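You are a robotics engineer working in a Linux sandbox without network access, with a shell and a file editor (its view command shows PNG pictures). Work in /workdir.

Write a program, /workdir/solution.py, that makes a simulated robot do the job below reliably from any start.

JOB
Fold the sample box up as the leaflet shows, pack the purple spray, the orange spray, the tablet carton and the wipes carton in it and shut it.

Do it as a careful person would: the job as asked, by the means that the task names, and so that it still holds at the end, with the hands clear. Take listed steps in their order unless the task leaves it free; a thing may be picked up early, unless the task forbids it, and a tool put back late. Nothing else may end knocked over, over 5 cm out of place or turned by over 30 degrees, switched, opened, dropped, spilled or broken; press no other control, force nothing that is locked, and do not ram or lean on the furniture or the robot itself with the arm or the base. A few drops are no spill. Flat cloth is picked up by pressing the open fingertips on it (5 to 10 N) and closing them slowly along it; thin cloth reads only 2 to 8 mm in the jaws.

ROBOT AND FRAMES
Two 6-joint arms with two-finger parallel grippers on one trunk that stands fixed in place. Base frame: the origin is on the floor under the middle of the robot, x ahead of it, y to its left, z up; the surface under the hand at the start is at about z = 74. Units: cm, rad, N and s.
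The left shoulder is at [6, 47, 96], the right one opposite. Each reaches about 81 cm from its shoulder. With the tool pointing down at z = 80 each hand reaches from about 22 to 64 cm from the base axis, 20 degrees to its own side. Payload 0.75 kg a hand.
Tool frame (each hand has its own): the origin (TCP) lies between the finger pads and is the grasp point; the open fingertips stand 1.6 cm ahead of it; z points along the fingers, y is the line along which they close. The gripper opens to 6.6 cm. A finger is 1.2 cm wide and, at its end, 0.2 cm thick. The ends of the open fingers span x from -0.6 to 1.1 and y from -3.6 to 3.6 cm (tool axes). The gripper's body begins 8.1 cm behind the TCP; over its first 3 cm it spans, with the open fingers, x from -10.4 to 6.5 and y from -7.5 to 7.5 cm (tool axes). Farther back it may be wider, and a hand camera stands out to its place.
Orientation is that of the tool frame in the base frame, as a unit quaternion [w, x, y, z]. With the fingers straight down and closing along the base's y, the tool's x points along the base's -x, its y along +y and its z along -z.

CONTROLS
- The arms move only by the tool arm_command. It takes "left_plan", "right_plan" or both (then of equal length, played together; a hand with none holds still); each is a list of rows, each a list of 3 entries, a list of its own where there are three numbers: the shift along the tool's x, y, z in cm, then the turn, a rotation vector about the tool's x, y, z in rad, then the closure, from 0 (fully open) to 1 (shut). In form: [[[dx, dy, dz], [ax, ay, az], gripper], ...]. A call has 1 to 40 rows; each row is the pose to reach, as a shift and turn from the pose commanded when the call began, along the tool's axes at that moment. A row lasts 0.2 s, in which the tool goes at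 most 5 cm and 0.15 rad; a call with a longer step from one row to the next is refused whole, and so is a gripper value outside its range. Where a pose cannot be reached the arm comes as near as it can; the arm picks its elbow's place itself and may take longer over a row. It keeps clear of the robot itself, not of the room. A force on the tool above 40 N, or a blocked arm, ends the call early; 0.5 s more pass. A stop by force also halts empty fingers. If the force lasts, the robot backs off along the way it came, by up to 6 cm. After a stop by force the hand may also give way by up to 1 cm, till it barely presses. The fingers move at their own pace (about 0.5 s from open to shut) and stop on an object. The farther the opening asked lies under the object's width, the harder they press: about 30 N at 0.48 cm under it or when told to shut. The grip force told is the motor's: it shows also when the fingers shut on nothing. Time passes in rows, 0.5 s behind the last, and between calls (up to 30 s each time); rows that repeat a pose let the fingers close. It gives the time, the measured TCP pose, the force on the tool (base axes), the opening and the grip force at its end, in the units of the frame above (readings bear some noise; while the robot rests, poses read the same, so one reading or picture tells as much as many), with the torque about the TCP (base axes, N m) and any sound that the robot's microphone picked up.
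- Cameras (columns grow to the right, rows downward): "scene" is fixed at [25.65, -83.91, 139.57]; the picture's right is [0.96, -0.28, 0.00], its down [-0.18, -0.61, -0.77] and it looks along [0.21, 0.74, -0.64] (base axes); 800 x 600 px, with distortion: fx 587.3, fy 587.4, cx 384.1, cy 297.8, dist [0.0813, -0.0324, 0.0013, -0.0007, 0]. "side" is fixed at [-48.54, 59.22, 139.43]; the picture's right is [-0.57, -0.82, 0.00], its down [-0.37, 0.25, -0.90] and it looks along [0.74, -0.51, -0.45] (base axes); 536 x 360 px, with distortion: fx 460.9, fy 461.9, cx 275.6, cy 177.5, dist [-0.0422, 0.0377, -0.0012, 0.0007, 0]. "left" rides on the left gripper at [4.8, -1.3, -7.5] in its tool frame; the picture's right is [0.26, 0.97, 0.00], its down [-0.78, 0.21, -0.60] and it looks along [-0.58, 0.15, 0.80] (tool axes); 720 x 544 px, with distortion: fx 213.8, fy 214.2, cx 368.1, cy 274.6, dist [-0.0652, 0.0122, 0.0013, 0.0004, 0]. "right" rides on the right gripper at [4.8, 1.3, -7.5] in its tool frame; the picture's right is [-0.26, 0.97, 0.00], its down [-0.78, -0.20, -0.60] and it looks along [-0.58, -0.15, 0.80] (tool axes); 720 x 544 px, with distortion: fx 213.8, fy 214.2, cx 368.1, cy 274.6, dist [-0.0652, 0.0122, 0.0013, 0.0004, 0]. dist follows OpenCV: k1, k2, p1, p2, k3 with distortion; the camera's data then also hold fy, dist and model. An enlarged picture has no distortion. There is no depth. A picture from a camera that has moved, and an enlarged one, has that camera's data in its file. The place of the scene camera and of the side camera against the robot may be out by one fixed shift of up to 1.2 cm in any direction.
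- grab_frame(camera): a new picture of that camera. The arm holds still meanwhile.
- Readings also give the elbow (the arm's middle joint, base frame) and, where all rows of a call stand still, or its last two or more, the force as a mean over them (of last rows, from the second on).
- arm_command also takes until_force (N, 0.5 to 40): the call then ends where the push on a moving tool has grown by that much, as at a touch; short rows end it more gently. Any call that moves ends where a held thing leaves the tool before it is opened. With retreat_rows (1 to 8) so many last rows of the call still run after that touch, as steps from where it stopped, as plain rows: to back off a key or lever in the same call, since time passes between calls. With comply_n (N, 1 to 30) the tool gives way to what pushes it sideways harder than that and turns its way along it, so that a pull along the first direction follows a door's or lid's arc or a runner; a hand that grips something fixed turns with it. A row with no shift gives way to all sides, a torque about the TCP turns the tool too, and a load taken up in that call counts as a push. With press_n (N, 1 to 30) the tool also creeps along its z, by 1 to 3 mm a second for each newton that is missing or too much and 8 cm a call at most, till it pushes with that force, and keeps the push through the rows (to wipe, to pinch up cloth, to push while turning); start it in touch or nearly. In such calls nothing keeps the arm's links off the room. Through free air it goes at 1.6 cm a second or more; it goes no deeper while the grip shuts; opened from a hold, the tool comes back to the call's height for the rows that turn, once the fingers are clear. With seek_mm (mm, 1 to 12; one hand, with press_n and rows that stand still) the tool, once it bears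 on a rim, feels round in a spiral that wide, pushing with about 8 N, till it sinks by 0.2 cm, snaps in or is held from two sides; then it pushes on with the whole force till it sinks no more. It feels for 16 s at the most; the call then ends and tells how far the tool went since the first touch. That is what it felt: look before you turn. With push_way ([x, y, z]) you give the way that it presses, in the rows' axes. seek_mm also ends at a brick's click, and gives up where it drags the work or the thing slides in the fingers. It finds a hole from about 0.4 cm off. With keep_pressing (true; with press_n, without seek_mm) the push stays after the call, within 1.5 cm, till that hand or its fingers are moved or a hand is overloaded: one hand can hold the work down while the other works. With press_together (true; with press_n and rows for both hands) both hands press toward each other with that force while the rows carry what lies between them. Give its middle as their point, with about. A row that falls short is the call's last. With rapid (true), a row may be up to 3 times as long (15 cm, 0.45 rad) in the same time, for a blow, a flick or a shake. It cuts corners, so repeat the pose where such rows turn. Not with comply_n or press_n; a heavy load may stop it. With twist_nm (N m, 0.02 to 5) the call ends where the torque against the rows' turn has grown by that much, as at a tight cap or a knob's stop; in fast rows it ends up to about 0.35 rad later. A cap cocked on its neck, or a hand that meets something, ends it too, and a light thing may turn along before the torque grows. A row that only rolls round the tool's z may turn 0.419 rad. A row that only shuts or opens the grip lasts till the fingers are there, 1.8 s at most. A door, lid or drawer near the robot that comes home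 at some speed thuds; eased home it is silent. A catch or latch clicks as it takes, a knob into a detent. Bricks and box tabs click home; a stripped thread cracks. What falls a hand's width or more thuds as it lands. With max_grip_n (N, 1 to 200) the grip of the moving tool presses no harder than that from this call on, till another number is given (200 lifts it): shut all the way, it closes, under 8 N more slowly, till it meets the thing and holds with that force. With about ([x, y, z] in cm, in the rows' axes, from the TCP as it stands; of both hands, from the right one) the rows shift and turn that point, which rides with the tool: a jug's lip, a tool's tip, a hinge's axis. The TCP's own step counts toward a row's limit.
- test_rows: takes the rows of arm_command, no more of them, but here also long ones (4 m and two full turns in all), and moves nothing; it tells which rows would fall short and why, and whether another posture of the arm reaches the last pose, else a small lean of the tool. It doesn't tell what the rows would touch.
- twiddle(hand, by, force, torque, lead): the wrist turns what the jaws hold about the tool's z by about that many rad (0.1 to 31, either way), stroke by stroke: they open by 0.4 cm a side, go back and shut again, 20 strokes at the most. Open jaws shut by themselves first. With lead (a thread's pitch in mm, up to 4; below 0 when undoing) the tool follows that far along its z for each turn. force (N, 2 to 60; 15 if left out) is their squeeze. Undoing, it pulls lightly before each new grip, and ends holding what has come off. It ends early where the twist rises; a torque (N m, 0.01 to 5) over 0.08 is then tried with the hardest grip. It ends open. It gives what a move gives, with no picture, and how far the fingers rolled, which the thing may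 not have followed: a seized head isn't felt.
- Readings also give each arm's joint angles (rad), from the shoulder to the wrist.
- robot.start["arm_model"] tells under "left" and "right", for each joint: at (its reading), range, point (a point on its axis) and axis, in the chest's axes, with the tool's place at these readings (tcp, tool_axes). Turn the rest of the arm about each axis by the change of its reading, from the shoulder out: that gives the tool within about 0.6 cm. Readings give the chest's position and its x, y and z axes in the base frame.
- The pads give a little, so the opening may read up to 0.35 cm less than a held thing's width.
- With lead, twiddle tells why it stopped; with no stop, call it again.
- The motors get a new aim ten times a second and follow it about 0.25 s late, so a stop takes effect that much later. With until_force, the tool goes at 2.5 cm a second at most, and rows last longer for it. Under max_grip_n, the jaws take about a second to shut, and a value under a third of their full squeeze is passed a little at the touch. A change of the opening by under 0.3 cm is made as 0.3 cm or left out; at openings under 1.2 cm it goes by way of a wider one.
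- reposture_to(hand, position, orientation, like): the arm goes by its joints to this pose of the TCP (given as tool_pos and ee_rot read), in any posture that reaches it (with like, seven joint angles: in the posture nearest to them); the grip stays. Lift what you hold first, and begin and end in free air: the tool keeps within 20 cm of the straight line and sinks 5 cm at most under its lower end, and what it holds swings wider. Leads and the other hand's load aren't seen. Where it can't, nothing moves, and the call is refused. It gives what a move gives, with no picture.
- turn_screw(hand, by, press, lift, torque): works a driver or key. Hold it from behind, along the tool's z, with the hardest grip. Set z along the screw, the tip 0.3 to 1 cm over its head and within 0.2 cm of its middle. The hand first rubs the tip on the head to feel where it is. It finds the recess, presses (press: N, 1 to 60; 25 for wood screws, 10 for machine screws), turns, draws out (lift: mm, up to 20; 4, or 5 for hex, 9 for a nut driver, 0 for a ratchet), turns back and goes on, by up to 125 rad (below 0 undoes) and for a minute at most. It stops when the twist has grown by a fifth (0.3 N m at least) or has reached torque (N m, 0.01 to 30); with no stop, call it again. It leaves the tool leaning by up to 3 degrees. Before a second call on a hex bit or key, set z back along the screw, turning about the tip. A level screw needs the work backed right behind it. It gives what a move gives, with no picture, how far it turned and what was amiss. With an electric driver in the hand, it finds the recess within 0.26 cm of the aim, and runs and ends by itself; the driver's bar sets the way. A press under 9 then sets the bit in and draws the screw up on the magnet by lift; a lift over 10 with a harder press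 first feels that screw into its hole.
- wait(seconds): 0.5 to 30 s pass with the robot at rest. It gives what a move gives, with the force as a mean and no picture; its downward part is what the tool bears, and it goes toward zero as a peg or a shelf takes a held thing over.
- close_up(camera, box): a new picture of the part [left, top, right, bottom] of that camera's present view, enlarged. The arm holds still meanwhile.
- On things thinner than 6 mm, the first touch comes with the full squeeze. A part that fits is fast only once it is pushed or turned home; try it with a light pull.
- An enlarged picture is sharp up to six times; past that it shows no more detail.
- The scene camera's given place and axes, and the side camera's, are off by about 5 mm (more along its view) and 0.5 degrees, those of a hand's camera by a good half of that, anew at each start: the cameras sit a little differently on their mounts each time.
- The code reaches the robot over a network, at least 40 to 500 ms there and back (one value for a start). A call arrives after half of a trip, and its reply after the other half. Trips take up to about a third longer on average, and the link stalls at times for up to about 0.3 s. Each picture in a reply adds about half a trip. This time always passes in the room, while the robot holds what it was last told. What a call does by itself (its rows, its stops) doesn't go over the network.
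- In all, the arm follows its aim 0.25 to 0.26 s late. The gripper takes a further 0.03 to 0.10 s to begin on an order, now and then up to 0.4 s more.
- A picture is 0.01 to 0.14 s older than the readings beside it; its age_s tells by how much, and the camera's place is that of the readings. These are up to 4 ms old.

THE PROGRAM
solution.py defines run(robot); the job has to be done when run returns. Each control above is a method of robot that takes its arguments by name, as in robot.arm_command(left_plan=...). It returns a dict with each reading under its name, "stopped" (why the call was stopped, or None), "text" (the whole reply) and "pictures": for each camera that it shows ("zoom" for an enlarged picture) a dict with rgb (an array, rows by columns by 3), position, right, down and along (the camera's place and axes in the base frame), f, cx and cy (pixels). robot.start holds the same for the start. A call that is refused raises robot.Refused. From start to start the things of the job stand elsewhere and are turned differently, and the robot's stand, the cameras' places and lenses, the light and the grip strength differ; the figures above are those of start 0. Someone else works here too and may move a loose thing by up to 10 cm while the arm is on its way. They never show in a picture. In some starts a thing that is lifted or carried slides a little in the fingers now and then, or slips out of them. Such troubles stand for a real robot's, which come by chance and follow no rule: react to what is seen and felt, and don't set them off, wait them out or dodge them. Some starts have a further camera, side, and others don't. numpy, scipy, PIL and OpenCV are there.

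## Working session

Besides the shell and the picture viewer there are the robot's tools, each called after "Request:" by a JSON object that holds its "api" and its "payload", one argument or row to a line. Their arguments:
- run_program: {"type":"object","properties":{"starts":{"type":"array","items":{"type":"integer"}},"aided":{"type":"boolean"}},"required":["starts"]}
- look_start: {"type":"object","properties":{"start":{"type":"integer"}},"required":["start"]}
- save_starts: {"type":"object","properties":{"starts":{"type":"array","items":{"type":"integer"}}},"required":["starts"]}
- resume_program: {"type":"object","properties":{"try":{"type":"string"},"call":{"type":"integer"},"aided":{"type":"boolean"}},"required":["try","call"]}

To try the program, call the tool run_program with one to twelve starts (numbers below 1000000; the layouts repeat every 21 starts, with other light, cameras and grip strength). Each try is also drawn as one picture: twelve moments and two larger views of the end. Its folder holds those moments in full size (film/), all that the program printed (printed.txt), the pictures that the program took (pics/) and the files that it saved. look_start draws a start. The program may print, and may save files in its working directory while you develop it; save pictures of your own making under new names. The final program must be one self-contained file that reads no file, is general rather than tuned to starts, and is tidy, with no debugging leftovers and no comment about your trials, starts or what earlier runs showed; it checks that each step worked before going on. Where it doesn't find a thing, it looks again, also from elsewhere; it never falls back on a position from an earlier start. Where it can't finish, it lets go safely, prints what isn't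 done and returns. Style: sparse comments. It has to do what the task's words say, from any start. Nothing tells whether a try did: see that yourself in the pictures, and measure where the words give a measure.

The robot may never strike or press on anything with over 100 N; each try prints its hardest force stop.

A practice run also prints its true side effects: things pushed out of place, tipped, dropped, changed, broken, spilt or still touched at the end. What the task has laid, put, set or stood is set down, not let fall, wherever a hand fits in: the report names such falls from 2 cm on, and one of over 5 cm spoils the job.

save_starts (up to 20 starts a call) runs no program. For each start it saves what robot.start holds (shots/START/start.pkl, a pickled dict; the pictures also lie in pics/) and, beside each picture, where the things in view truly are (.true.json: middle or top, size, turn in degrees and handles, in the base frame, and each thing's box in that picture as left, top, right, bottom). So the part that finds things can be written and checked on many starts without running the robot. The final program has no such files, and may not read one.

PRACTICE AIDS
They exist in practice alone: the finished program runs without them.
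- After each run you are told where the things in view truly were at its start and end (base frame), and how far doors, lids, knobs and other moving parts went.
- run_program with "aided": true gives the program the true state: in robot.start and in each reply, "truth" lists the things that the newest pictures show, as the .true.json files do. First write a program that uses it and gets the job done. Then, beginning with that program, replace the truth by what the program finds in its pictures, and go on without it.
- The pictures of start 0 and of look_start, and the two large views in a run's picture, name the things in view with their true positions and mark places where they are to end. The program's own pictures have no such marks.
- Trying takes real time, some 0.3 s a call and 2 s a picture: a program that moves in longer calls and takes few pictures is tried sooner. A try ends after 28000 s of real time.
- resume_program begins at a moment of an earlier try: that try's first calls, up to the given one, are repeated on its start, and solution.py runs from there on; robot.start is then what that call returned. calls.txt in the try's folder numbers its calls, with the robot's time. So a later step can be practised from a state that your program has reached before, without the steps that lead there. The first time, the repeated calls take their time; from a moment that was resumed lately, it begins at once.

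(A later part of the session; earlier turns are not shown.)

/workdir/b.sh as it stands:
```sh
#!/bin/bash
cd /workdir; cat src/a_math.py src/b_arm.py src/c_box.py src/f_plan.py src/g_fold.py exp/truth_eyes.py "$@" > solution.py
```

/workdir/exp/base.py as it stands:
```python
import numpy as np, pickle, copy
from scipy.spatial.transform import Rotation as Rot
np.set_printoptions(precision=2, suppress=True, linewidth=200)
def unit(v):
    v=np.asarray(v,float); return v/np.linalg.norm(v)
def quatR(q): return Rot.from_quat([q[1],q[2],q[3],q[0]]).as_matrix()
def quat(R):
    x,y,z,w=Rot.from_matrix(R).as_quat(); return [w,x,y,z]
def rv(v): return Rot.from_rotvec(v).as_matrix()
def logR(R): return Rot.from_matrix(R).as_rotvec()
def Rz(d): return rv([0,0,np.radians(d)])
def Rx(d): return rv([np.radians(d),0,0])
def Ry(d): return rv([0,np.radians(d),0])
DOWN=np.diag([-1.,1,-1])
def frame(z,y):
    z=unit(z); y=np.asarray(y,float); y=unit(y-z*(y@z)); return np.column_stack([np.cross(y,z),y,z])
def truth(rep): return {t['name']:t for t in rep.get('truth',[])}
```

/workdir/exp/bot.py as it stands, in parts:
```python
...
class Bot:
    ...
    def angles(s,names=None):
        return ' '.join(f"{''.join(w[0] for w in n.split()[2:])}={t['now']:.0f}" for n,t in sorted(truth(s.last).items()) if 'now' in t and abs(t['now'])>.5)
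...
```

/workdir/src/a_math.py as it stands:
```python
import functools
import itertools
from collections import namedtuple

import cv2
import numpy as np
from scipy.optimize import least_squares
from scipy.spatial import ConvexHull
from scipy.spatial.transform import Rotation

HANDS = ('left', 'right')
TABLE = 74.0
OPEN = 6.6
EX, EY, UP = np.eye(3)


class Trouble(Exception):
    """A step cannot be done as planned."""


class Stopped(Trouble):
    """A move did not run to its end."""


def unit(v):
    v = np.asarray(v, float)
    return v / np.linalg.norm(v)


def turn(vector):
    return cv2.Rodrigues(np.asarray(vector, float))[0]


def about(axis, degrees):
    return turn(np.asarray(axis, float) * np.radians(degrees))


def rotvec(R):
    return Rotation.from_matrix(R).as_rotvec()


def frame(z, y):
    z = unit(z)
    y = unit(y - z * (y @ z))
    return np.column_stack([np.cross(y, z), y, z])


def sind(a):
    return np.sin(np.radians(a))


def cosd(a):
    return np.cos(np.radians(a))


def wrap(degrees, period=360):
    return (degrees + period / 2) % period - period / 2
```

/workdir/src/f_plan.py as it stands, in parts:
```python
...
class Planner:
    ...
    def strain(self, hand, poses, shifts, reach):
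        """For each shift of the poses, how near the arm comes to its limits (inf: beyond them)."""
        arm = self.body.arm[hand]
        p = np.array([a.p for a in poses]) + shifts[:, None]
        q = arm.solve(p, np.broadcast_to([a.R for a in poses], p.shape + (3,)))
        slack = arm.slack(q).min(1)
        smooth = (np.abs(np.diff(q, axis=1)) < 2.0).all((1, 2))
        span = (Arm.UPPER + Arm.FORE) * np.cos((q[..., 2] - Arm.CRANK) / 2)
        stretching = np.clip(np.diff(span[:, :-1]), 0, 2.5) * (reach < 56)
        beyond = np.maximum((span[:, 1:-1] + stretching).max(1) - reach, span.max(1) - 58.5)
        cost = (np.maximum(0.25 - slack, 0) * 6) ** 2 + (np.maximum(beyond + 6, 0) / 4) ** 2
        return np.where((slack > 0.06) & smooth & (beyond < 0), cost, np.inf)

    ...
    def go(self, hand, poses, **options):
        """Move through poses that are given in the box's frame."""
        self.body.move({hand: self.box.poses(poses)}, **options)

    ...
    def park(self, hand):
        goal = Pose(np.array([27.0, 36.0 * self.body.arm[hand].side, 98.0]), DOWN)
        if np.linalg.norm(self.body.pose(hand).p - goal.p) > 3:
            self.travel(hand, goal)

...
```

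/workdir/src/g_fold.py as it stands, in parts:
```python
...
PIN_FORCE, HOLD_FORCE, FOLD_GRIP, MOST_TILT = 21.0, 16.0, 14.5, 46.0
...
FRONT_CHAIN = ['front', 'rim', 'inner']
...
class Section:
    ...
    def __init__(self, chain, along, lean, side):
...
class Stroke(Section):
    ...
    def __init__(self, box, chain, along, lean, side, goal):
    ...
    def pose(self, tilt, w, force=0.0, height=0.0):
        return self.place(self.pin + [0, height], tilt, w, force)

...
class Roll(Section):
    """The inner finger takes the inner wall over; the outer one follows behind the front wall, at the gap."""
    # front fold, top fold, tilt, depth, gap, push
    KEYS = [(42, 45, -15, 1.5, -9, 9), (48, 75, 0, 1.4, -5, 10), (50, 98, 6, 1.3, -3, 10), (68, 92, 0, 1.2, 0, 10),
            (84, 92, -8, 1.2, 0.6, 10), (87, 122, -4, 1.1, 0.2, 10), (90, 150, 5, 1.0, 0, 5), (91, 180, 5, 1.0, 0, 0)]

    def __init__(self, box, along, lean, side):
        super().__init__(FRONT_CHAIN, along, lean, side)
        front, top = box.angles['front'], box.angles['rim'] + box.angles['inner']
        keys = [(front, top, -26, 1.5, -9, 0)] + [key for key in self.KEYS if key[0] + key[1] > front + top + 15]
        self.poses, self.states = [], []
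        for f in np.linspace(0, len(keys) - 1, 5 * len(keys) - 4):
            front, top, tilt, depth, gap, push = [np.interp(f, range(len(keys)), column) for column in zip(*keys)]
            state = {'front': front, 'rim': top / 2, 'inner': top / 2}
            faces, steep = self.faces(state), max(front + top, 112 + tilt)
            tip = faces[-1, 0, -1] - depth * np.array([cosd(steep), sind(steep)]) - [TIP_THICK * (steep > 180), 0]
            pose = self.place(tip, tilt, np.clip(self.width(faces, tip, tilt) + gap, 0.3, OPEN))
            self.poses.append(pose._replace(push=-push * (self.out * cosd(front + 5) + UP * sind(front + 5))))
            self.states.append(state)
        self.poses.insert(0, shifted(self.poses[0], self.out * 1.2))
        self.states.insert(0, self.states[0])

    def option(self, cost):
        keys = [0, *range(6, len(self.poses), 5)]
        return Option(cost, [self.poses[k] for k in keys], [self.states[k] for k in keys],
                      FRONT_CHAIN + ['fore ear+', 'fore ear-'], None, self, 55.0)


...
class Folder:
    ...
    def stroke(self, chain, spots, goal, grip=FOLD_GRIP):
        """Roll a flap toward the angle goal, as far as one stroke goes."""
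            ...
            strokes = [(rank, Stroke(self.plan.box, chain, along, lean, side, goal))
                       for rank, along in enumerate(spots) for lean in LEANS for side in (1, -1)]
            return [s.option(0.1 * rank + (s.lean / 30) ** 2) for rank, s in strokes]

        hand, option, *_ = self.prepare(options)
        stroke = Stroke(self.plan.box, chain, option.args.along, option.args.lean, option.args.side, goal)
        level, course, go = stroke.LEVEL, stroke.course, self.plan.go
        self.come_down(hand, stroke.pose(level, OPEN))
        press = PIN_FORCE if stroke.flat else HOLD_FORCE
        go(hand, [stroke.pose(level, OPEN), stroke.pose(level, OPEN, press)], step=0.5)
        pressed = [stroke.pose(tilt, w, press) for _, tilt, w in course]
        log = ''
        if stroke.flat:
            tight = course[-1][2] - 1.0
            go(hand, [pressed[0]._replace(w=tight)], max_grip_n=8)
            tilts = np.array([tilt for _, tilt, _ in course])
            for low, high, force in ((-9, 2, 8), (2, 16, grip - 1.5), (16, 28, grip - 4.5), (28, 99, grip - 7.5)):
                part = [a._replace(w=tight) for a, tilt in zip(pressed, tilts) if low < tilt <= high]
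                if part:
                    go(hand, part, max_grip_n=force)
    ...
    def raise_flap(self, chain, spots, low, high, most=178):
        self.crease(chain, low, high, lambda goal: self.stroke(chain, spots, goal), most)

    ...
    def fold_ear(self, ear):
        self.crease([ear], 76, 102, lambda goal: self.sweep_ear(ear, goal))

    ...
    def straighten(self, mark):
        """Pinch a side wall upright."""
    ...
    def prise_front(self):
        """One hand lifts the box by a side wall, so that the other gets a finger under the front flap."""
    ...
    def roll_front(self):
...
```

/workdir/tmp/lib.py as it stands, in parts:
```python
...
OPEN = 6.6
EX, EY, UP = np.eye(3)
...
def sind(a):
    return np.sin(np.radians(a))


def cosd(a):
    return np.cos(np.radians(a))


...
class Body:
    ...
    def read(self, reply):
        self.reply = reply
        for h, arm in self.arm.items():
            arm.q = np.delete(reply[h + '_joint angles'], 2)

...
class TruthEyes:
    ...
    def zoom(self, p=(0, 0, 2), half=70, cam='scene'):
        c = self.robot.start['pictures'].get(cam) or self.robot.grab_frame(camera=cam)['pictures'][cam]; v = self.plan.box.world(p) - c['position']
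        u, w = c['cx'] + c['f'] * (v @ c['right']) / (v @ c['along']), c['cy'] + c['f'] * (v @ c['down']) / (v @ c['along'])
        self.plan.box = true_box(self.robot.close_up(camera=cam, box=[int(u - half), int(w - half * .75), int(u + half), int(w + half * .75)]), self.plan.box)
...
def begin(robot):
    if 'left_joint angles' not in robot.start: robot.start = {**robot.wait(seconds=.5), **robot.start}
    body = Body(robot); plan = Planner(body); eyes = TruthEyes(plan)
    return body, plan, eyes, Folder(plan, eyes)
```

Request:
{"api": "resume_program", "payload": {
  "try": "039_start9",
  "call": 373,
  "aided": true
}}

```text
start 9: the program crashed; ended at 548 s after 61 calls; force stops 2, the hardest at 40 N; side effects: sample box is still touched; sample box inner is still touched; picture: runs/040_start9/film.png
truly, at the start (base frame, cm): sample box middle [38.3, -8.9, 74.1], turned 176.0 degrees; purple spray middle [27.6, 26.2, 76.1], turned -92.0 degrees; sample box inside top [38.3, -9.1, 74.3], turned 176.0 degrees; orange spray middle [27.4, 19.8, 76.1], turned -92.0 degrees; tablet carton middle [50.3, 14.1, 75.1], turned 4.0 degrees; wipes carton middle [51.7, 25.2, 75.0], turned 37.0 degrees; bottle rest middle [27.4, 23.0, 74.6], turned -92.0 degrees; sample box right side middle [26.3, -8.1, 74.1], turned to 0.0 degrees (shut 90.0, open 0.0); sample box right front ear middle [27.0, 2.6, 74.1], turned to -0.0 degrees (shut 90.0, open 0.0); sample box inner wall middle [39.4, 7.0, 74.1], turned to 0.0 degrees (shut 90.0, open 0.0); sample box right back ear middle [25.6, -18.6, 74.1], turned to 0.0 degrees (shut 90.0, open 0.0); sample box front wall middle [39.0, 1.6, 74.1], turned to -0.0 degrees (shut 90.0, open 0.0);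 sample box wall top middle [39.2, 4.4, 74.1], turned to -0.0 degrees (shut 90.0, open 0.0); sample box back wall middle [37.6, -19.5, 74.1], turned to -0.0 degrees (shut 90.0, open 0.0); sample box left side middle [50.3, -9.7, 74.1], turned to 0.0 degrees (shut 90.0, open 0.0); sample box right lid wing middle [25.9, -29.1, 74.1], turned to 0.0 degrees (shut 90.0, open 0.0)
truly, at the end (base frame, cm): sample box middle [36.4, -6.3, 74.1], turned 179.0 degrees; purple spray middle [27.6, 26.2, 76.1], turned -92.0 degrees; sample box inside top [36.4, -6.5, 74.3], turned 179.0 degrees; orange spray middle [27.4, 19.8, 76.1], turned -92.0 degrees; tablet carton middle [50.3, 14.1, 75.1], turned 4.0 degrees; wipes carton middle [51.7, 25.2, 75.0], turned 37.0 degrees; sample box wall top middle [36.5, 1.4, 79.0], turned to 78.6 degrees (shut 90.0, open 0.0); sample box inner wall middle [36.5, -1.2, 78.7], turned to 20.3 degrees (shut 90.0, open 0.0); sample box front wall middle [36.5, 1.8, 76.6], turned to 90.8 degrees (shut 90.0, open 0.0); sample box back wall middle [36.3, -16.9, 74.2], turned to 0.0 degrees (shut 90.0, open 0.0); sample box left back ear middle [43.3, -14.5, 76.6], turned to 84.4 degrees (shut 90.0, open 0.0); sample box right front ear middle [29.7, 0.7, 76.6], turned to 108.2 degrees (shut 90.0, open 0.0); sample box right back ear middle [29.4, -14.5, 76.6], turned to 81.0 degrees (shut 90.0, open 0.0); sample box left front ear middle [43.3, 1.0, 76.6], turned to 98.9 degrees (shut 90.0, open 0.0); sample box left side middle [46.1, -6.4, 76.6], turned to 89.3 degrees (shut 90.0, open 0.0); sample box right side middle [26.8, -6.2, 76.6], turned to 89.9 degrees (shut 90.0, open 0.0)
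truly, parts that move: sample box right side turns from 90 (shut) to 0 (open) degrees: 0 at the start, 0 to 142 on the way, 89.9 at the end; sample box right front ear turns from 90 (shut) to 0 (open) degrees: -0 at the start, -11.3 to 149 on the way, 108.2 at the end; sample box inner wall turns from 90 (shut) to 0 (open) degrees: 0 at the start, 0 to 26.4 on the way, 20.3 at the end; sample box right back ear turns from 90 (shut) to 0 (open) degrees: 0 at the start, -11.5 to 157.2 on the way, 81 at the end; sample box front wall turns from 90 (shut) to 0 (open) degrees: -0 at the start, -0 to 91.1 on the way, 90.8 at the end; sample box wall top turns from 90 (shut) to 0 (open) degrees: -0 at the start, -0.1 to 88.9 on the way, 78.6 at the end; sample box back wall turns from 90 (shut) to 0 (open) degrees: -0 at the start, -0.5 to 0.1 on the way, 0 at the end; sample box left side turns from 90 (shut) to 0 (open) degrees: 0 at the start, 0 to 144.5 on the way, 89.3 at the end
start | (34.9,-6.5,1) front=26 rim=1 inner=1 side+=80 side-=67 fore ear+=76 fore ear-=76 rear ear+=85 rear ear-=81
right straighten | (35.1,-6.5,0) side+=80 side-=79
  42,22 op 0.18 N 0.0 F [-1. 16.  9.]  | (36.4,-6.3,-1) front=28 rim=37 inner=20 side+=80 side-=79 fore ear+=76 fore ear-=76
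  48,38 op 0.18 N 0.1 F [-2. 16.  6.]  | (36.4,-6.3,-1) front=32 rim=67 inner=20 side+=80 side-=79 fore ear+=76 fore ear-=76
  50,49 op 0.18 N 0.0 F [-3. 17.  6.]  | (36.4,-6.3,-1) front=37 rim=84 inner=19 side+=80 side-=79 fore ear+=76 fore ear-=76
  68,46 op 0.18 N 0.0 F [-3. 11.  7.]  | (36.4,-6.3,-1) front=52 rim=86 inner=18 side+=80 side-=78 fore ear+=91 fore ear-=93
  84,46 op 4.14 N 0.4 F [  5. -14.   1.]  | (36.4,-6.3,-1) front=69 rim=89 inner=15 side+=85 side-=84 fore ear+=110 fore ear-=112
  87,61 op 4.07 N 1.8 F [-9. 16. 22.]  | (36.4,-6.3,-1) front=87 rim=80 inner=14 side+=87 side-=87 fore ear+=104 fore ear-=110
  90,75 op 3.18 N 13.4 F [-13.  25.  27.]  | (36.4,-6.3,-1) front=91 rim=74 inner=26 side+=89 side-=90 fore ear+=105 fore ear-=111
Traceback (most recent call last):
  File "solution.py", line 1061, in run
    f.roll_front()
    ~~~~~~~~~~~~^^
  File "solution.py", line 1008, in roll_front
    self.plan.go(hand, push.poses[a:a + 5], step=1.0, max_grip_n=30)
    ~~~~~~~~~~~~^^^^^^^^^^^^^^^^^^^^^^^^^^^^^^^^^^^^^^^^^^^^^^^^^^^^
  File "solution.py", line 576, in go
    self.body.move({hand: self.box.poses(poses)}, **options)
    ~~~~~~~~~~~~~~^^^^^^^^^^^^^^^^^^^^^^^^^^^^^^^^^^^^^^^^^^
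  File "solution.py", line 229, in move
    self.send({h: aims[h][:n] for h in ways}, options)
    ~~~~~~~~~^^^^^^^^^^^^^^^^^^^^^^^^^^^^^^^^^^^^^^^^^
  File "solution.py", line 252, in send
    raise Stopped(f"a move was stopped: {self.reply['stopped']}")
<run_path>.Stopped: a move was stopped: stopped in row 2 (left hand): the force on the tool passed its limit at 40 N (the readings are from after the stop); the commanded pose is now the measured one
```

```bash
cd /workdir
python3 - <<'E'
s=open('src/g_fold.py').read()
a=s.index("    KEYS = [(42"); b=s.index("    def __init__(self, box, along, lean, side):\n        super().__init__(FRONT_CHAIN, along, lean, side)\n        front, top")
s=s[:a]+'''    KEYS = [(55, 25, -26, 1.6, -9, 6), (89, 36, -22, 1.5, -9, 6), (92, 66, -16, 1.3, 0.3, 13), (91, 95, -10, 1.2, 0.6, 13),
            (91, 122, -4, 1.2, 0.3, 14), (91, 150, 5, 1.2, 0, 8), (91, 180, 5, 1.2, 0, 0)]

'''+s[b:]
s=s.replace("""            state = {'front': front, 'rim': top / 2, 'inner': top / 2}
            faces, steep = self.faces(state), max(front + top, 112 + tilt)""","""            state = {'front': front, 'rim': min(0.75 * top, 90), 'inner': max(0.25 * top, top - 90)}
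            faces, steep = self.faces(state), max(front + top, 112 + tilt)""")
s=s.replace("push=-push * (self.out * cosd(front + 5) + UP * sind(front + 5))","push=push * (UP * cosd(steep) - self.out * sind(steep))")
s=s.replace("""        press = PIN_FORCE if stroke.flat else HOLD_FORCE
        go(hand, [stroke.pose(level, OPEN), stroke.pose(level, OPEN, press)], step=0.5)
        pressed = [stroke.pose(tilt, w, press) for _, tilt, w in course]
""","""        go(hand, [stroke.pose(level, OPEN), stroke.pose(level, OPEN, PIN_FORCE)], step=0.5)
        pressed = [stroke.pose(tilt, w, np.interp(stroke.bent - course[-1][0] + gain, (110, 150), (PIN_FORCE, 15)))
                   for gain, tilt, w in course]
""")
open('src/g_fold.py','w').write(s)
s=open('src/f_plan.py').read()
s=s.replace("np.clip(np.diff(span[:, :-1]), 0, 2.5) * (reach < 56)","np.clip(np.diff(span[:, :-1]), 0, 4.0 if reach < 55 else 2.5) * (reach < 56)")
open('src/f_plan.py','w').write(s)
E
cat > exp/m1.py <<'E'
def run(robot):
    body,plan,eyes,f=begin(robot)
    for m in '+-':
        f.raise_flap(['side' + m], (0, 3, -3, 5.5, -5.5), 86, 96, 164)
    for ear in ('fore ear+', 'fore ear-', 'rear ear+', 'rear ear-'):
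        f.fold_ear(ear)
    for m in '+-':
        if plan.box.angles['side' + m] < 86: f.straighten(m)
    f.prise_front()
    f.roll_front()
    plan.park('right')
    eyes.zoom()
E
./b.sh exp/m1.py; time timeout 500 python3 mock.py 9 | cut -c1-150 | grep -v '^  '
```

```text
right lean 0 plan 62 0/4.430905518360445/0N 0/4.430905518360445/0N 0/4.430905518360445/0N 0/4.430905518360445/0N | (30.8,-10.9,-4) side+=29
right lean 0 plan 129 29/1.6161707496932858(1.82)/0N | (30.8,-10.9,-4) side+=71
right lean 0 plan 162 71/1.2238055654910156(1.42)/0N | (30.8,-10.9,-4) side+=91
right lean -42 plan 62 0/4.430905518360445/0N 0/4.430905518360445/0N 0/4.430905518360445/0N 0/4.430905518360445/0N | (39.8,-10.9,-4) side-=29
right lean -12 plan 129 29/1.6161707496932858(1.82)/0N | (39.8,-10.9,-4) side-=71
right lean -12 plan 162 71/1.2238055654910156(1.42)/0N | (39.8,-10.9,-4) side-=91
left ear plan 159 bent (0, 91) | (32.3,-6.9,-4) side+=91 fore ear+=89
left ear plan 159 bent (0, 91) | (32.3,-6.9,-4) side-=91 fore ear-=89
right ear plan 159 bent (0, 91) | (32.3,-6.9,-4) side+=91 rear ear+=89
right ear plan 159 bent (0, 91) | (32.3,-6.9,-4) side-=91 rear ear-=89
left prise | (32.3,-6.9,-4) front=27 rim=0 inner=0 side+=91 side-=91
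left front lean -42 | (36.8,-6.9,-4) front=90 rim=90 inner=90
mock ok 469.2000000000002 172
real	0m9.185s
user	0m9.199s
sys	0m0.088s
```

```bash
cd /workdir && ls && cat b.sh && wc -l src/*.py exp/truth_eyes.py exp/m1.py
```

```text
b.sh
build.sh
exp
lib.sh
mock.py
pics
runs
shots
solution.py
src
start0
tmp
tools_montage.py
#!/bin/bash
cd /workdir; cat src/a_math.py src/b_arm.py src/c_box.py src/f_plan.py src/g_fold.py exp/truth_eyes.py "$@" > solution.py
   59 src/a_math.py
  202 src/b_arm.py
  157 src/c_box.py
  191 src/f_plan.py
  410 src/g_fold.py
   36 exp/truth_eyes.py
   12 exp/m1.py
 1067 total
```

```bash
cd /workdir && cat src/a_math.py src/b_arm.py src/c_box.py
```

```text
import functools
import itertools
from collections import namedtuple

import cv2
import numpy as np
from scipy.optimize import least_squares
from scipy.spatial import ConvexHull
from scipy.spatial.transform import Rotation

HANDS = ('left', 'right')
TABLE = 74.0
OPEN = 6.6
EX, EY, UP = np.eye(3)


class Trouble(Exception):
    """A step cannot be done as planned."""


class Stopped(Trouble):
    """A move did not run to its end."""


def unit(v):
    v = np.asarray(v, float)
    return v / np.linalg.norm(v)


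def turn(vector):
    return cv2.Rodrigues(np.asarray(vector, float))[0]


def about(axis, degrees):
    return turn(np.asarray(axis, float) * np.radians(degrees))


def rotvec(R):
    return Rotation.from_matrix(R).as_rotvec()


def frame(z, y):
    z = unit(z)
    y = unit(y - z * (y @ z))
    return np.column_stack([np.cross(y, z), y, z])


def sind(a):
    return np.sin(np.radians(a))


def cosd(a):
    return np.cos(np.radians(a))


def wrap(degrees, period=360):
    return (degrees + period / 2) % period - period / 2


# ---------------------------------------------------------------- arms

Pose = namedtuple('Pose', 'p R w push', defaults=(OPEN, (0, 0, 0)))
MOST_READING = 31.0
TIP_Z, TIP_X, TIP_HALF, TIP_THICK, FACE_LEAN = 1.6, 0.25, 0.58, 0.2, 0.1


def tip_pose(point, R, w, side=0, push=(0, 0, 0)):
    """Pose that puts the lowest corner of a fingertip (side -1 or 1; 0: between them) at point."""
    x = TIP_X - TIP_HALF * np.clip(R[2, 0] / 0.05, -1, 1)
    return Pose(point - R @ [x, side * (w / 2 + TIP_THICK), TIP_Z], R, w, push)


def blend(a, b, f):
    return Pose(a.p + (b.p - a.p) * f, a.R @ turn(rotvec(a.R.T @ b.R) * f), a.w + (b.w - a.w) * f,
                np.add(a.push, np.subtract(b.push, a.push) * f))


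def between(start, way, step, swing):
    """The poses of way with as many put between that no step is longer than step and swing."""
    rows = []
    for goal in way:
        n = max(np.linalg.norm(goal.p - start.p) / step, np.linalg.norm(rotvec(start.R.T @ goal.R)) / swing,
                np.linalg.norm(np.subtract(goal.push, start.push)) / 5, abs(goal.w - start.w) / 1.5, 1)
        n = int(np.ceil(n - 1e-6))
        rows += [blend(start, goal, (i + 1) / n) for i in range(n)]
        start = goal
    return rows


class Arm:
    """Kinematics of one arm, its calibration, and what its soft joints have to be told."""
    UPPER, CRANK, FORE, HAND = np.hypot(30, 6), np.arctan2(6, 30), 30.0, 20.0
    LOW = np.array([-3.054, -1.815, 0.035, -3.054, -1.832, -3.054])
    HIGH = np.array([3.054, 1.221, 3.106, 3.054, 2.199, 3.054])
    PLAY = np.array([2.5, 18, 8.3, 3.3, 4.8, 3.8]) / 1000
    STIFF = np.array([300, 200, 420, 90, 140, 20])

    def __init__(self, hand):
        self.hand = hand
        self.side = 1 if hand == 'left' else -1
        self.base = np.array([6.0, 47.0 * self.side, 96.0])
        self.sign = np.array([-self.side, 1, 1, -self.side, 1, -self.side])
        self.calibrate(np.zeros(12))
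        self.q = self.goal = self.want = self.told = None
        self.trail = []
        self.lag, self.bias = np.zeros(6), np.zeros(6)

    def calibrate(self, errors):
        """errors: joint offsets (rad), shift (cm) and tilt (rad) of the arm's foot."""
        self.offsets, self.shift, self.tilt = errors[:6], errors[6:9], turn(errors[9:12])

    def chain(self, q):
        a = q * self.sign
        R1 = turn(UP * a[0])
        elbow = self.base + R1 @ [np.sin(a[1] + self.CRANK), 0, np.cos(a[1] + self.CRANK)] * self.UPPER
        R3 = R1 @ turn(EY * (a[1] + a[2]))
        wrist = elbow + R3[:, 2] * self.FORE
        R4 = R3 @ turn(UP * a[3])
        R = R4 @ turn(EY * a[4]) @ turn(UP * a[5])
        axes = np.array([UP, R1[:, 1], R1[:, 1], R3[:, 2], R4[:, 1], R[:, 2]]) * self.sign[:, None]
        return wrist + R[:, 2] * self.HAND, R, axes, np.array([self.base, self.base, elbow, wrist, wrist, wrist])

    def place(self, q):
        """Where the tool truly is at these joint readings."""
        p, R = self.chain(q + self.offsets)[:2]
        return self.base + self.shift + self.tilt @ (p - self.base), self.tilt @ R

    def solve(self, p, R):
        """Joint readings that truly put the tool there (nan out of reach); takes stacks of poses."""
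        R = self.tilt.T @ R
        x, y, z = np.moveaxis((p - self.shift - self.base) @ self.tilt - R[..., 2] * self.HAND, -1, 0)
        c = (x * x + y * y + z * z - self.UPPER ** 2 - self.FORE ** 2) / (2 * self.UPPER * self.FORE)
        bend, waist = np.arccos(np.where(np.abs(c) <= 1, c, np.nan)), np.arctan2(y, x)
        rise = np.arctan2(np.hypot(x, y), z) - np.arctan2(self.FORE * np.sin(bend), self.UPPER + self.FORE * c)
        cw, sw, cf, sf = np.cos(waist), np.sin(waist), np.cos(rise + bend), np.sin(rise + bend)
        forearm = np.stack([cw * cf, sw * cf, -sf, -sw, cw, 0 * cw, cw * sf, sw * sf, cf], -1)
        M = forearm.reshape(x.shape + (3, 3)) @ R
        q = [waist, rise - self.CRANK, bend + self.CRANK, np.arctan2(M[..., 1, 2], M[..., 0, 2]),
             np.arccos(np.clip(M[..., 2, 2], -1, 1)), np.arctan2(M[..., 2, 1], -M[..., 2, 0])]
        return np.stack(q, -1) * self.sign - self.offsets

    def slack(self, q):
        """How far (rad) the joints are from their stops and from a straight wrist."""
        room = np.minimum(np.minimum(q - self.LOW, self.HIGH - q).min(-1), q[..., 4] - 0.3)
        return np.nan_to_num(room, nan=-1.0)

    def sag(self, q):
        _, R, axes, _ = self.chain(q)
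        hand = axes @ np.cross(UP, R[:, 2])
        upper, fore = np.sin(q[1] + self.CRANK), np.sin(q[1] + q[2])
        return np.array([0, 21 * upper + 12.5 * fore, 5.5 * fore, 8 * hand[3], 5 * hand[4], 0]) / 1000

    def aim(self, pose):
        """The pose to command next, allowing for sag, friction and the push that is wanted."""
        q = self.solve(pose.p, pose.R)
        if self.slack(q) < 0:
            raise Trouble(f'the {self.hand} arm cannot reach {np.round(pose.p)}')
        p, R, axes, points = self.chain(q)
        levers = np.cross(axes, p + R[:, 2] * TIP_Z - points) / 100
        q = q + levers @ pose.push / self.STIFF
        moving = np.abs(q - self.goal) > 0.001
        self.lag[moving] = np.sign(q - self.goal)[moving]
        self.goal[moving] = q[moving]
        spare, force = np.zeros(6), np.linalg.norm(pose.push)
        if force > 1:
            way = np.divide(pose.push, force)
            friction = np.linalg.solve(np.hstack([levers, axes]), self.PLAY * self.STIFF * self.lag)[:3]
            along = friction @ way
            room = np.sqrt(max(MOST_READING ** 2 - friction @ friction + along ** 2, 0)) - along - force
            spare = levers @ way * max(min(np.clip(-along, 0, max(force - 12, 0)), room), -force / 4) / self.STIFF
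        self.want = pose
        self.expect = np.linalg.solve(np.hstack([levers, axes]), (self.PLAY * self.lag + spare) * self.STIFF)[:3] + pose.push #DEBUG
        return self.chain(self.goal + spare - self.sag(q) - self.bias + self.PLAY * self.lag)[:2]


class Body:
    """Both arms and the calls that move them."""

    def __init__(self, robot):
        self.robot = robot
        self.arm = {h: Arm(h) for h in HANDS}
        self.read(robot.start)

    def read(self, reply):
        self.reply = reply
        for h, arm in self.arm.items():
            arm.q = np.delete(reply[h + '_joint angles'], 2)

    def opening(self, hand):
        return self.reply[hand + '_opening']

    def squeeze(self, hand):
        return self.reply[hand + '_finger_force']

    def pose(self, hand):
        return Pose(*self.arm[hand].place(self.arm[hand].q), self.opening(hand))

    def rezero(self, hand):
        """Command an absolute pose at the arm's present place, since rows count from the last command."""
        arm = self.arm[hand]
        q = np.clip(arm.q - arm.sag(arm.q), arm.LOW + 0.005, arm.HIGH - 0.005)
        p, R = arm.chain(q)[:2]
        try:
            self.read(self.robot.reposture_to(
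                hand=hand, position=p.tolist(), like=np.insert(q, 2, 0).tolist(),
                orientation=np.roll(Rotation.from_matrix(R).as_quat(), 1).tolist()))
        except self.robot.Refused:
            pass
        w = arm.want.w if arm.want else self.opening(hand)
        arm.told, arm.goal, arm.want = (p, R), arm.q.copy(), self.pose(hand)._replace(w=w)
        arm.lag, arm.bias = np.clip((q + arm.sag(q) - arm.q) / arm.PLAY, -1, 1), np.zeros(6)

    def move(self, ways, step=2.0, swing=0.09, **options):
        """Take each hand through its list of poses."""
        for h in ways:
            if self.arm[h].told is None:
                self.rezero(h)
        rows = {h: between(self.arm[h].want, way, step, swing) for h, way in ways.items()}
        count = max(map(len, rows.values()))
        for h in ways:
            self.arm[h].trail += rows[h]
        try:
            aims = {h: [(*self.arm[h].aim(r), r.w) for r in rows[h] + rows[h][-1:] * (count - len(rows[h]))]
                    for h in ways}
            while count:
                turned = [max(np.linalg.norm(rotvec(self.arm[h].told[1].T @ aims[h][i][1])) for h in ways)
                          for i in range(min(count, 40))]
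                n = next((i for i, angle in enumerate(turned) if angle > 2.6), len(turned))
                self.send({h: aims[h][:n] for h in ways}, options)
                aims, count = {h: aims[h][n:] for h in ways}, count - n
        except Trouble:
            for h in ways:
                self.arm[h].told = None
            raise

    def send(self, aims, options):
        plans = {}
        for h, rows in aims.items():
            p0, R0 = self.arm[h].told
            plans[h + '_plan'] = [[(R0.T @ (p - p0)).tolist(), rotvec(R0.T @ R).tolist(),
                                   float(np.clip(1 - w / OPEN, 0, 1))] for p, R, w in rows]
        try:
            verdict = self.robot.test_rows(**plans)
            if any('fall short' in key for key in verdict):
                raise Stopped('a move would fall short: ' + verdict['text'])
            self.read(self.robot.arm_command(**plans, **options))
        except self.robot.Refused as why:
            raise Stopped(f'a move was refused: {why}')
        for h in aims: #DEBUG
            if globals().get('FORCES') and np.linalg.norm(self.arm[h].want.push) > 1: print('   F', h, np.round(self.reply[h + '_force']), 'exp', np.round(-self.arm[h].expect), 'push', np.round(self.arm[h].want.push), 'off', self.pose(h).p - self.arm[h].want.p, 'lag', self.arm[h].lag, 'bias', self.arm[h].bias[:3] * 1000) #DEBUG
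        if self.reply['stopped']:
            raise Stopped(f"a move was stopped: {self.reply['stopped']}")
        for h, rows in aims.items():
            self.arm[h].told = rows[-1][:2]

    def trim(self, hand):
        """Learn by how much the joints have missed their goal in free air."""
        arm = self.arm[hand]
        arm.bias += np.clip(arm.q - arm.goal, -0.015, 0.015)


# ---------------------------------------------------------------- the box and the hand as shapes

CARD = 0.3
Panel = namedtuple('Panel', 'parent hinge out outline')


def box_panels():
    """The blank, laid flat: +y is the front, -y the lid; '+' names the side at +x."""
    def whole(half):
        return half + [(-x, y) for x, y in half[::-1]]

    spec = {
        'floor': (None, (0, 0), (0, 0), whole([(9.65, -8.15), (9.65, 8.15)])),
        'front': ('floor', (0, 8.15), (0, 1), whole([(9.7, 8.15), (9.7, 12.95)])),
        'rim': ('front', (0, 12.95), (0, 1), whole([(9.35, 12.95), (9.3, 13.64)])),
        'inner': ('rim', (0, 13.64), (0, 1), whole([(9.3, 13.64), (9.0, 18.2), (6.9, 18.2), (6.8, 18.48),
                                                    (3.8, 18.48), (3.67, 18.2)])),
        'back': ('floor', (0, -8.15), (0, -1), whole([(9.7, -8.15), (9.7, -12.98)])),
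        'lid': ('back', (0, -12.98), (0, -1), whole([(9.18, -12.98), (9.18, -28.3)])),
        'flap': ('lid', (0, -28.3), (0, -1), whole([(8.65, -28.3), (7.5, -32.25)])),
    }
    paired = {
        'side': ('floor', (9.65, 0), (1, 0), [(9.65, -7.83), (14.42, -7.83), (14.42, 7.83), (9.65, 7.83)]),
        'fore ear': ('side', (12, 7.83), (0, 1), [(9.9, 7.83), (14.2, 7.83), (14.2, 11.7), (13.2, 13.72), (9.9, 13.72)]),
        'rear ear': ('side', (12, -7.83), (0, -1),
                     [(9.9, -7.83), (14.2, -7.83), (14.2, -11.45), (13.2, -13.4), (9.9, -13.4)]),
        'wing': ('lid', (9.18, -22), (1, 0), [(9.18, -13.0), (11.5, -15.3), (13.1, -18), (13.1, -26.1), (9.18, -27.6)]),
    }
    for name, (parent, hinge, out, outline) in paired.items():
        for mark, m in (('+', (1, 1)), ('-', (-1, 1))):
            spec[name + mark] = (parent + mark * (parent == 'side'), np.multiply(hinge, m), np.multiply(out, m),
                                 np.multiply(outline, m))
    panels = {}
    for name, (parent, hinge, out, outline) in spec.items():
        outline = np.array(outline, float)
        if cv2.contourArea(outline.astype('f4'), True) < 0:
            outline = outline[::-1]
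        panels[name] = Panel(parent, np.array([*hinge, CARD / 2]), np.array([*out, 0.0]),
                             np.column_stack([outline, np.full(len(outline), CARD / 2)]))
    return panels


def panel_points(panel):
    corners = panel.outline
    points = [np.linspace(a, b, int(np.linalg.norm(b - a) / 0.5) + 1, endpoint=False)
              for a, b in zip(corners, np.roll(corners, -1, 0))]
    low, high = corners.min(0), corners.max(0)
    inside = [(x, y, CARD / 2) for x in np.arange(low[0] + 1, high[0], 1.2) for y in np.arange(low[1] + 1, high[1], 1.2)
              if cv2.pointPolygonTest(corners[:, :2].astype('f4'), (x, y), False) > 0]
    return np.vstack(points + [np.reshape(inside, (-1, 3))])


PANELS = box_panels()
PANEL_POINTS = {name: panel_points(panel) for name, panel in PANELS.items()}
CREASES = [name for name in PANELS if name != 'floor']


@functools.lru_cache(256)
def panel_frames(angles):
    """For each panel (R, t) from the flat blank into the box's frame."""
    frames = {'floor': (np.eye(3), np.zeros(3))}
    for name, angle in zip(CREASES, angles):
        panel = PANELS[name]
        R, t = frames[panel.parent]
        fold = about(np.cross(panel.out, UP), angle)
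        frames[name] = (R @ fold, R @ (panel.hinge - fold @ panel.hinge) + t)
    return frames


class Box:
    """Where the box stands and how far each crease is folded (degrees)."""

    def __init__(self, x, y, yaw, angles=None):
        self.x, self.y, self.yaw = x, y, yaw
        self.angles = dict(angles or dict.fromkeys(CREASES, 0.0))

    @property
    def origin(self):
        return np.array([self.x, self.y, TABLE])

    @property
    def R(self):
        return about(UP, self.yaw)

    def world(self, points):
        return np.asarray(points) @ self.R.T + self.origin

    def local(self, points):
        return (np.asarray(points) - self.origin) @ self.R

    def poses(self, poses):
        R = self.R
        return [Pose(R @ a.p + self.origin, R @ a.R, a.w, R @ a.push) for a in poses]

    def folded(self, change):
        return Box(self.x, self.y, self.yaw, {**self.angles, **change})

    def frames(self):
        return panel_frames(tuple(self.angles[name] for name in CREASES))

    def at(self, name, flat):
        R, t = self.frames[name]
        return np.asarray(flat) @ R.T + t

    def points(self, names=PANELS):
        return np.vstack([self.at(name, PANEL_POINTS[name]) for name in names])

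    def top(self):
        return self.points()[:, 2].max()


def block(xs, ys, zs):
    return np.array(list(itertools.product(xs, ys, zs)), float)


FINGER = np.vstack([block((TIP_X - TIP_HALF, TIP_X + TIP_HALF), (0, TIP_THICK), (TIP_Z,)),
                    block((-2.6, 2.4), (0.55, 2.45), (-3.8,)), block((-2.95, 2.85), (0.7, 2.7), (-5.3,)),
                    block((-2.0, 2.0), (0.9, 2.8), (-7.8,))])
HOUSING = [block((-1.9, 1.9), (-7.6, 7.6), (-7.7, -10.3)), block((-3.4, 3.4), (-7.6, 7.6), (-9.8, -10.3)),
           block((1.8, 6.5), (-2.7, 2.7), (-7.3, -9.9)), block((-4.2, 3.2), (-3.6, 3.6), (-9.0, -23.0)),
           np.vstack([block((-10.2,), (-2.4, 2.4), (-9.8,)), block((-11.4,), (-2.4, 2.4), (-12.2,)),
                      block((-7.4, -4.0), (-2.4, 2.4), (-14.2,)), block((-4.0,), (-2.4, 2.4), (-11.5,))])]
FINGER_FACES = ConvexHull(FINGER).equations
HOUSING_FACES = [ConvexHull(part).equations for part in HOUSING]
HOUSING_POINTS = np.vstack(HOUSING)
HOUSING_CLOUD = np.unique([(a + b) / 2 for part in HOUSING for a in part for b in part], axis=0)


def finger_corners(w):
    one = FINGER + [0, w / 2, 0]
    return np.vstack([one, one * [1, -1, 1]])


def finger_gap(pose, points):
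    """About how far the nearest of the points is from the fingers (below 0: inside)."""
    local = (points - pose.p) @ pose.R
    local[:, 1] = np.abs(local[:, 1]) - pose.w / 2
    return (local @ FINGER_FACES[:, :3].T + FINGER_FACES[:, 3]).max(1).min(initial=99)


def housing_gap(pose, points):
    local = (points - pose.p) @ pose.R
    local = local[(local[:, 2] < -2) & (np.abs(local[:, :2]) < 16).all(1)]
    return min((local @ faces[:, :3].T + faces[:, 3]).max(1).min(initial=99) for faces in HOUSING_FACES)


def hands_gap(a, b):
    """About how far two hands are from each other."""
    gaps = []
    for one, other in ((a, b), (b, a)):
        points = np.vstack([finger_corners(one.w), HOUSING_CLOUD]) @ one.R.T + one.p
        gaps += [housing_gap(other, points), finger_gap(other, points)]
    return min(gaps)
```

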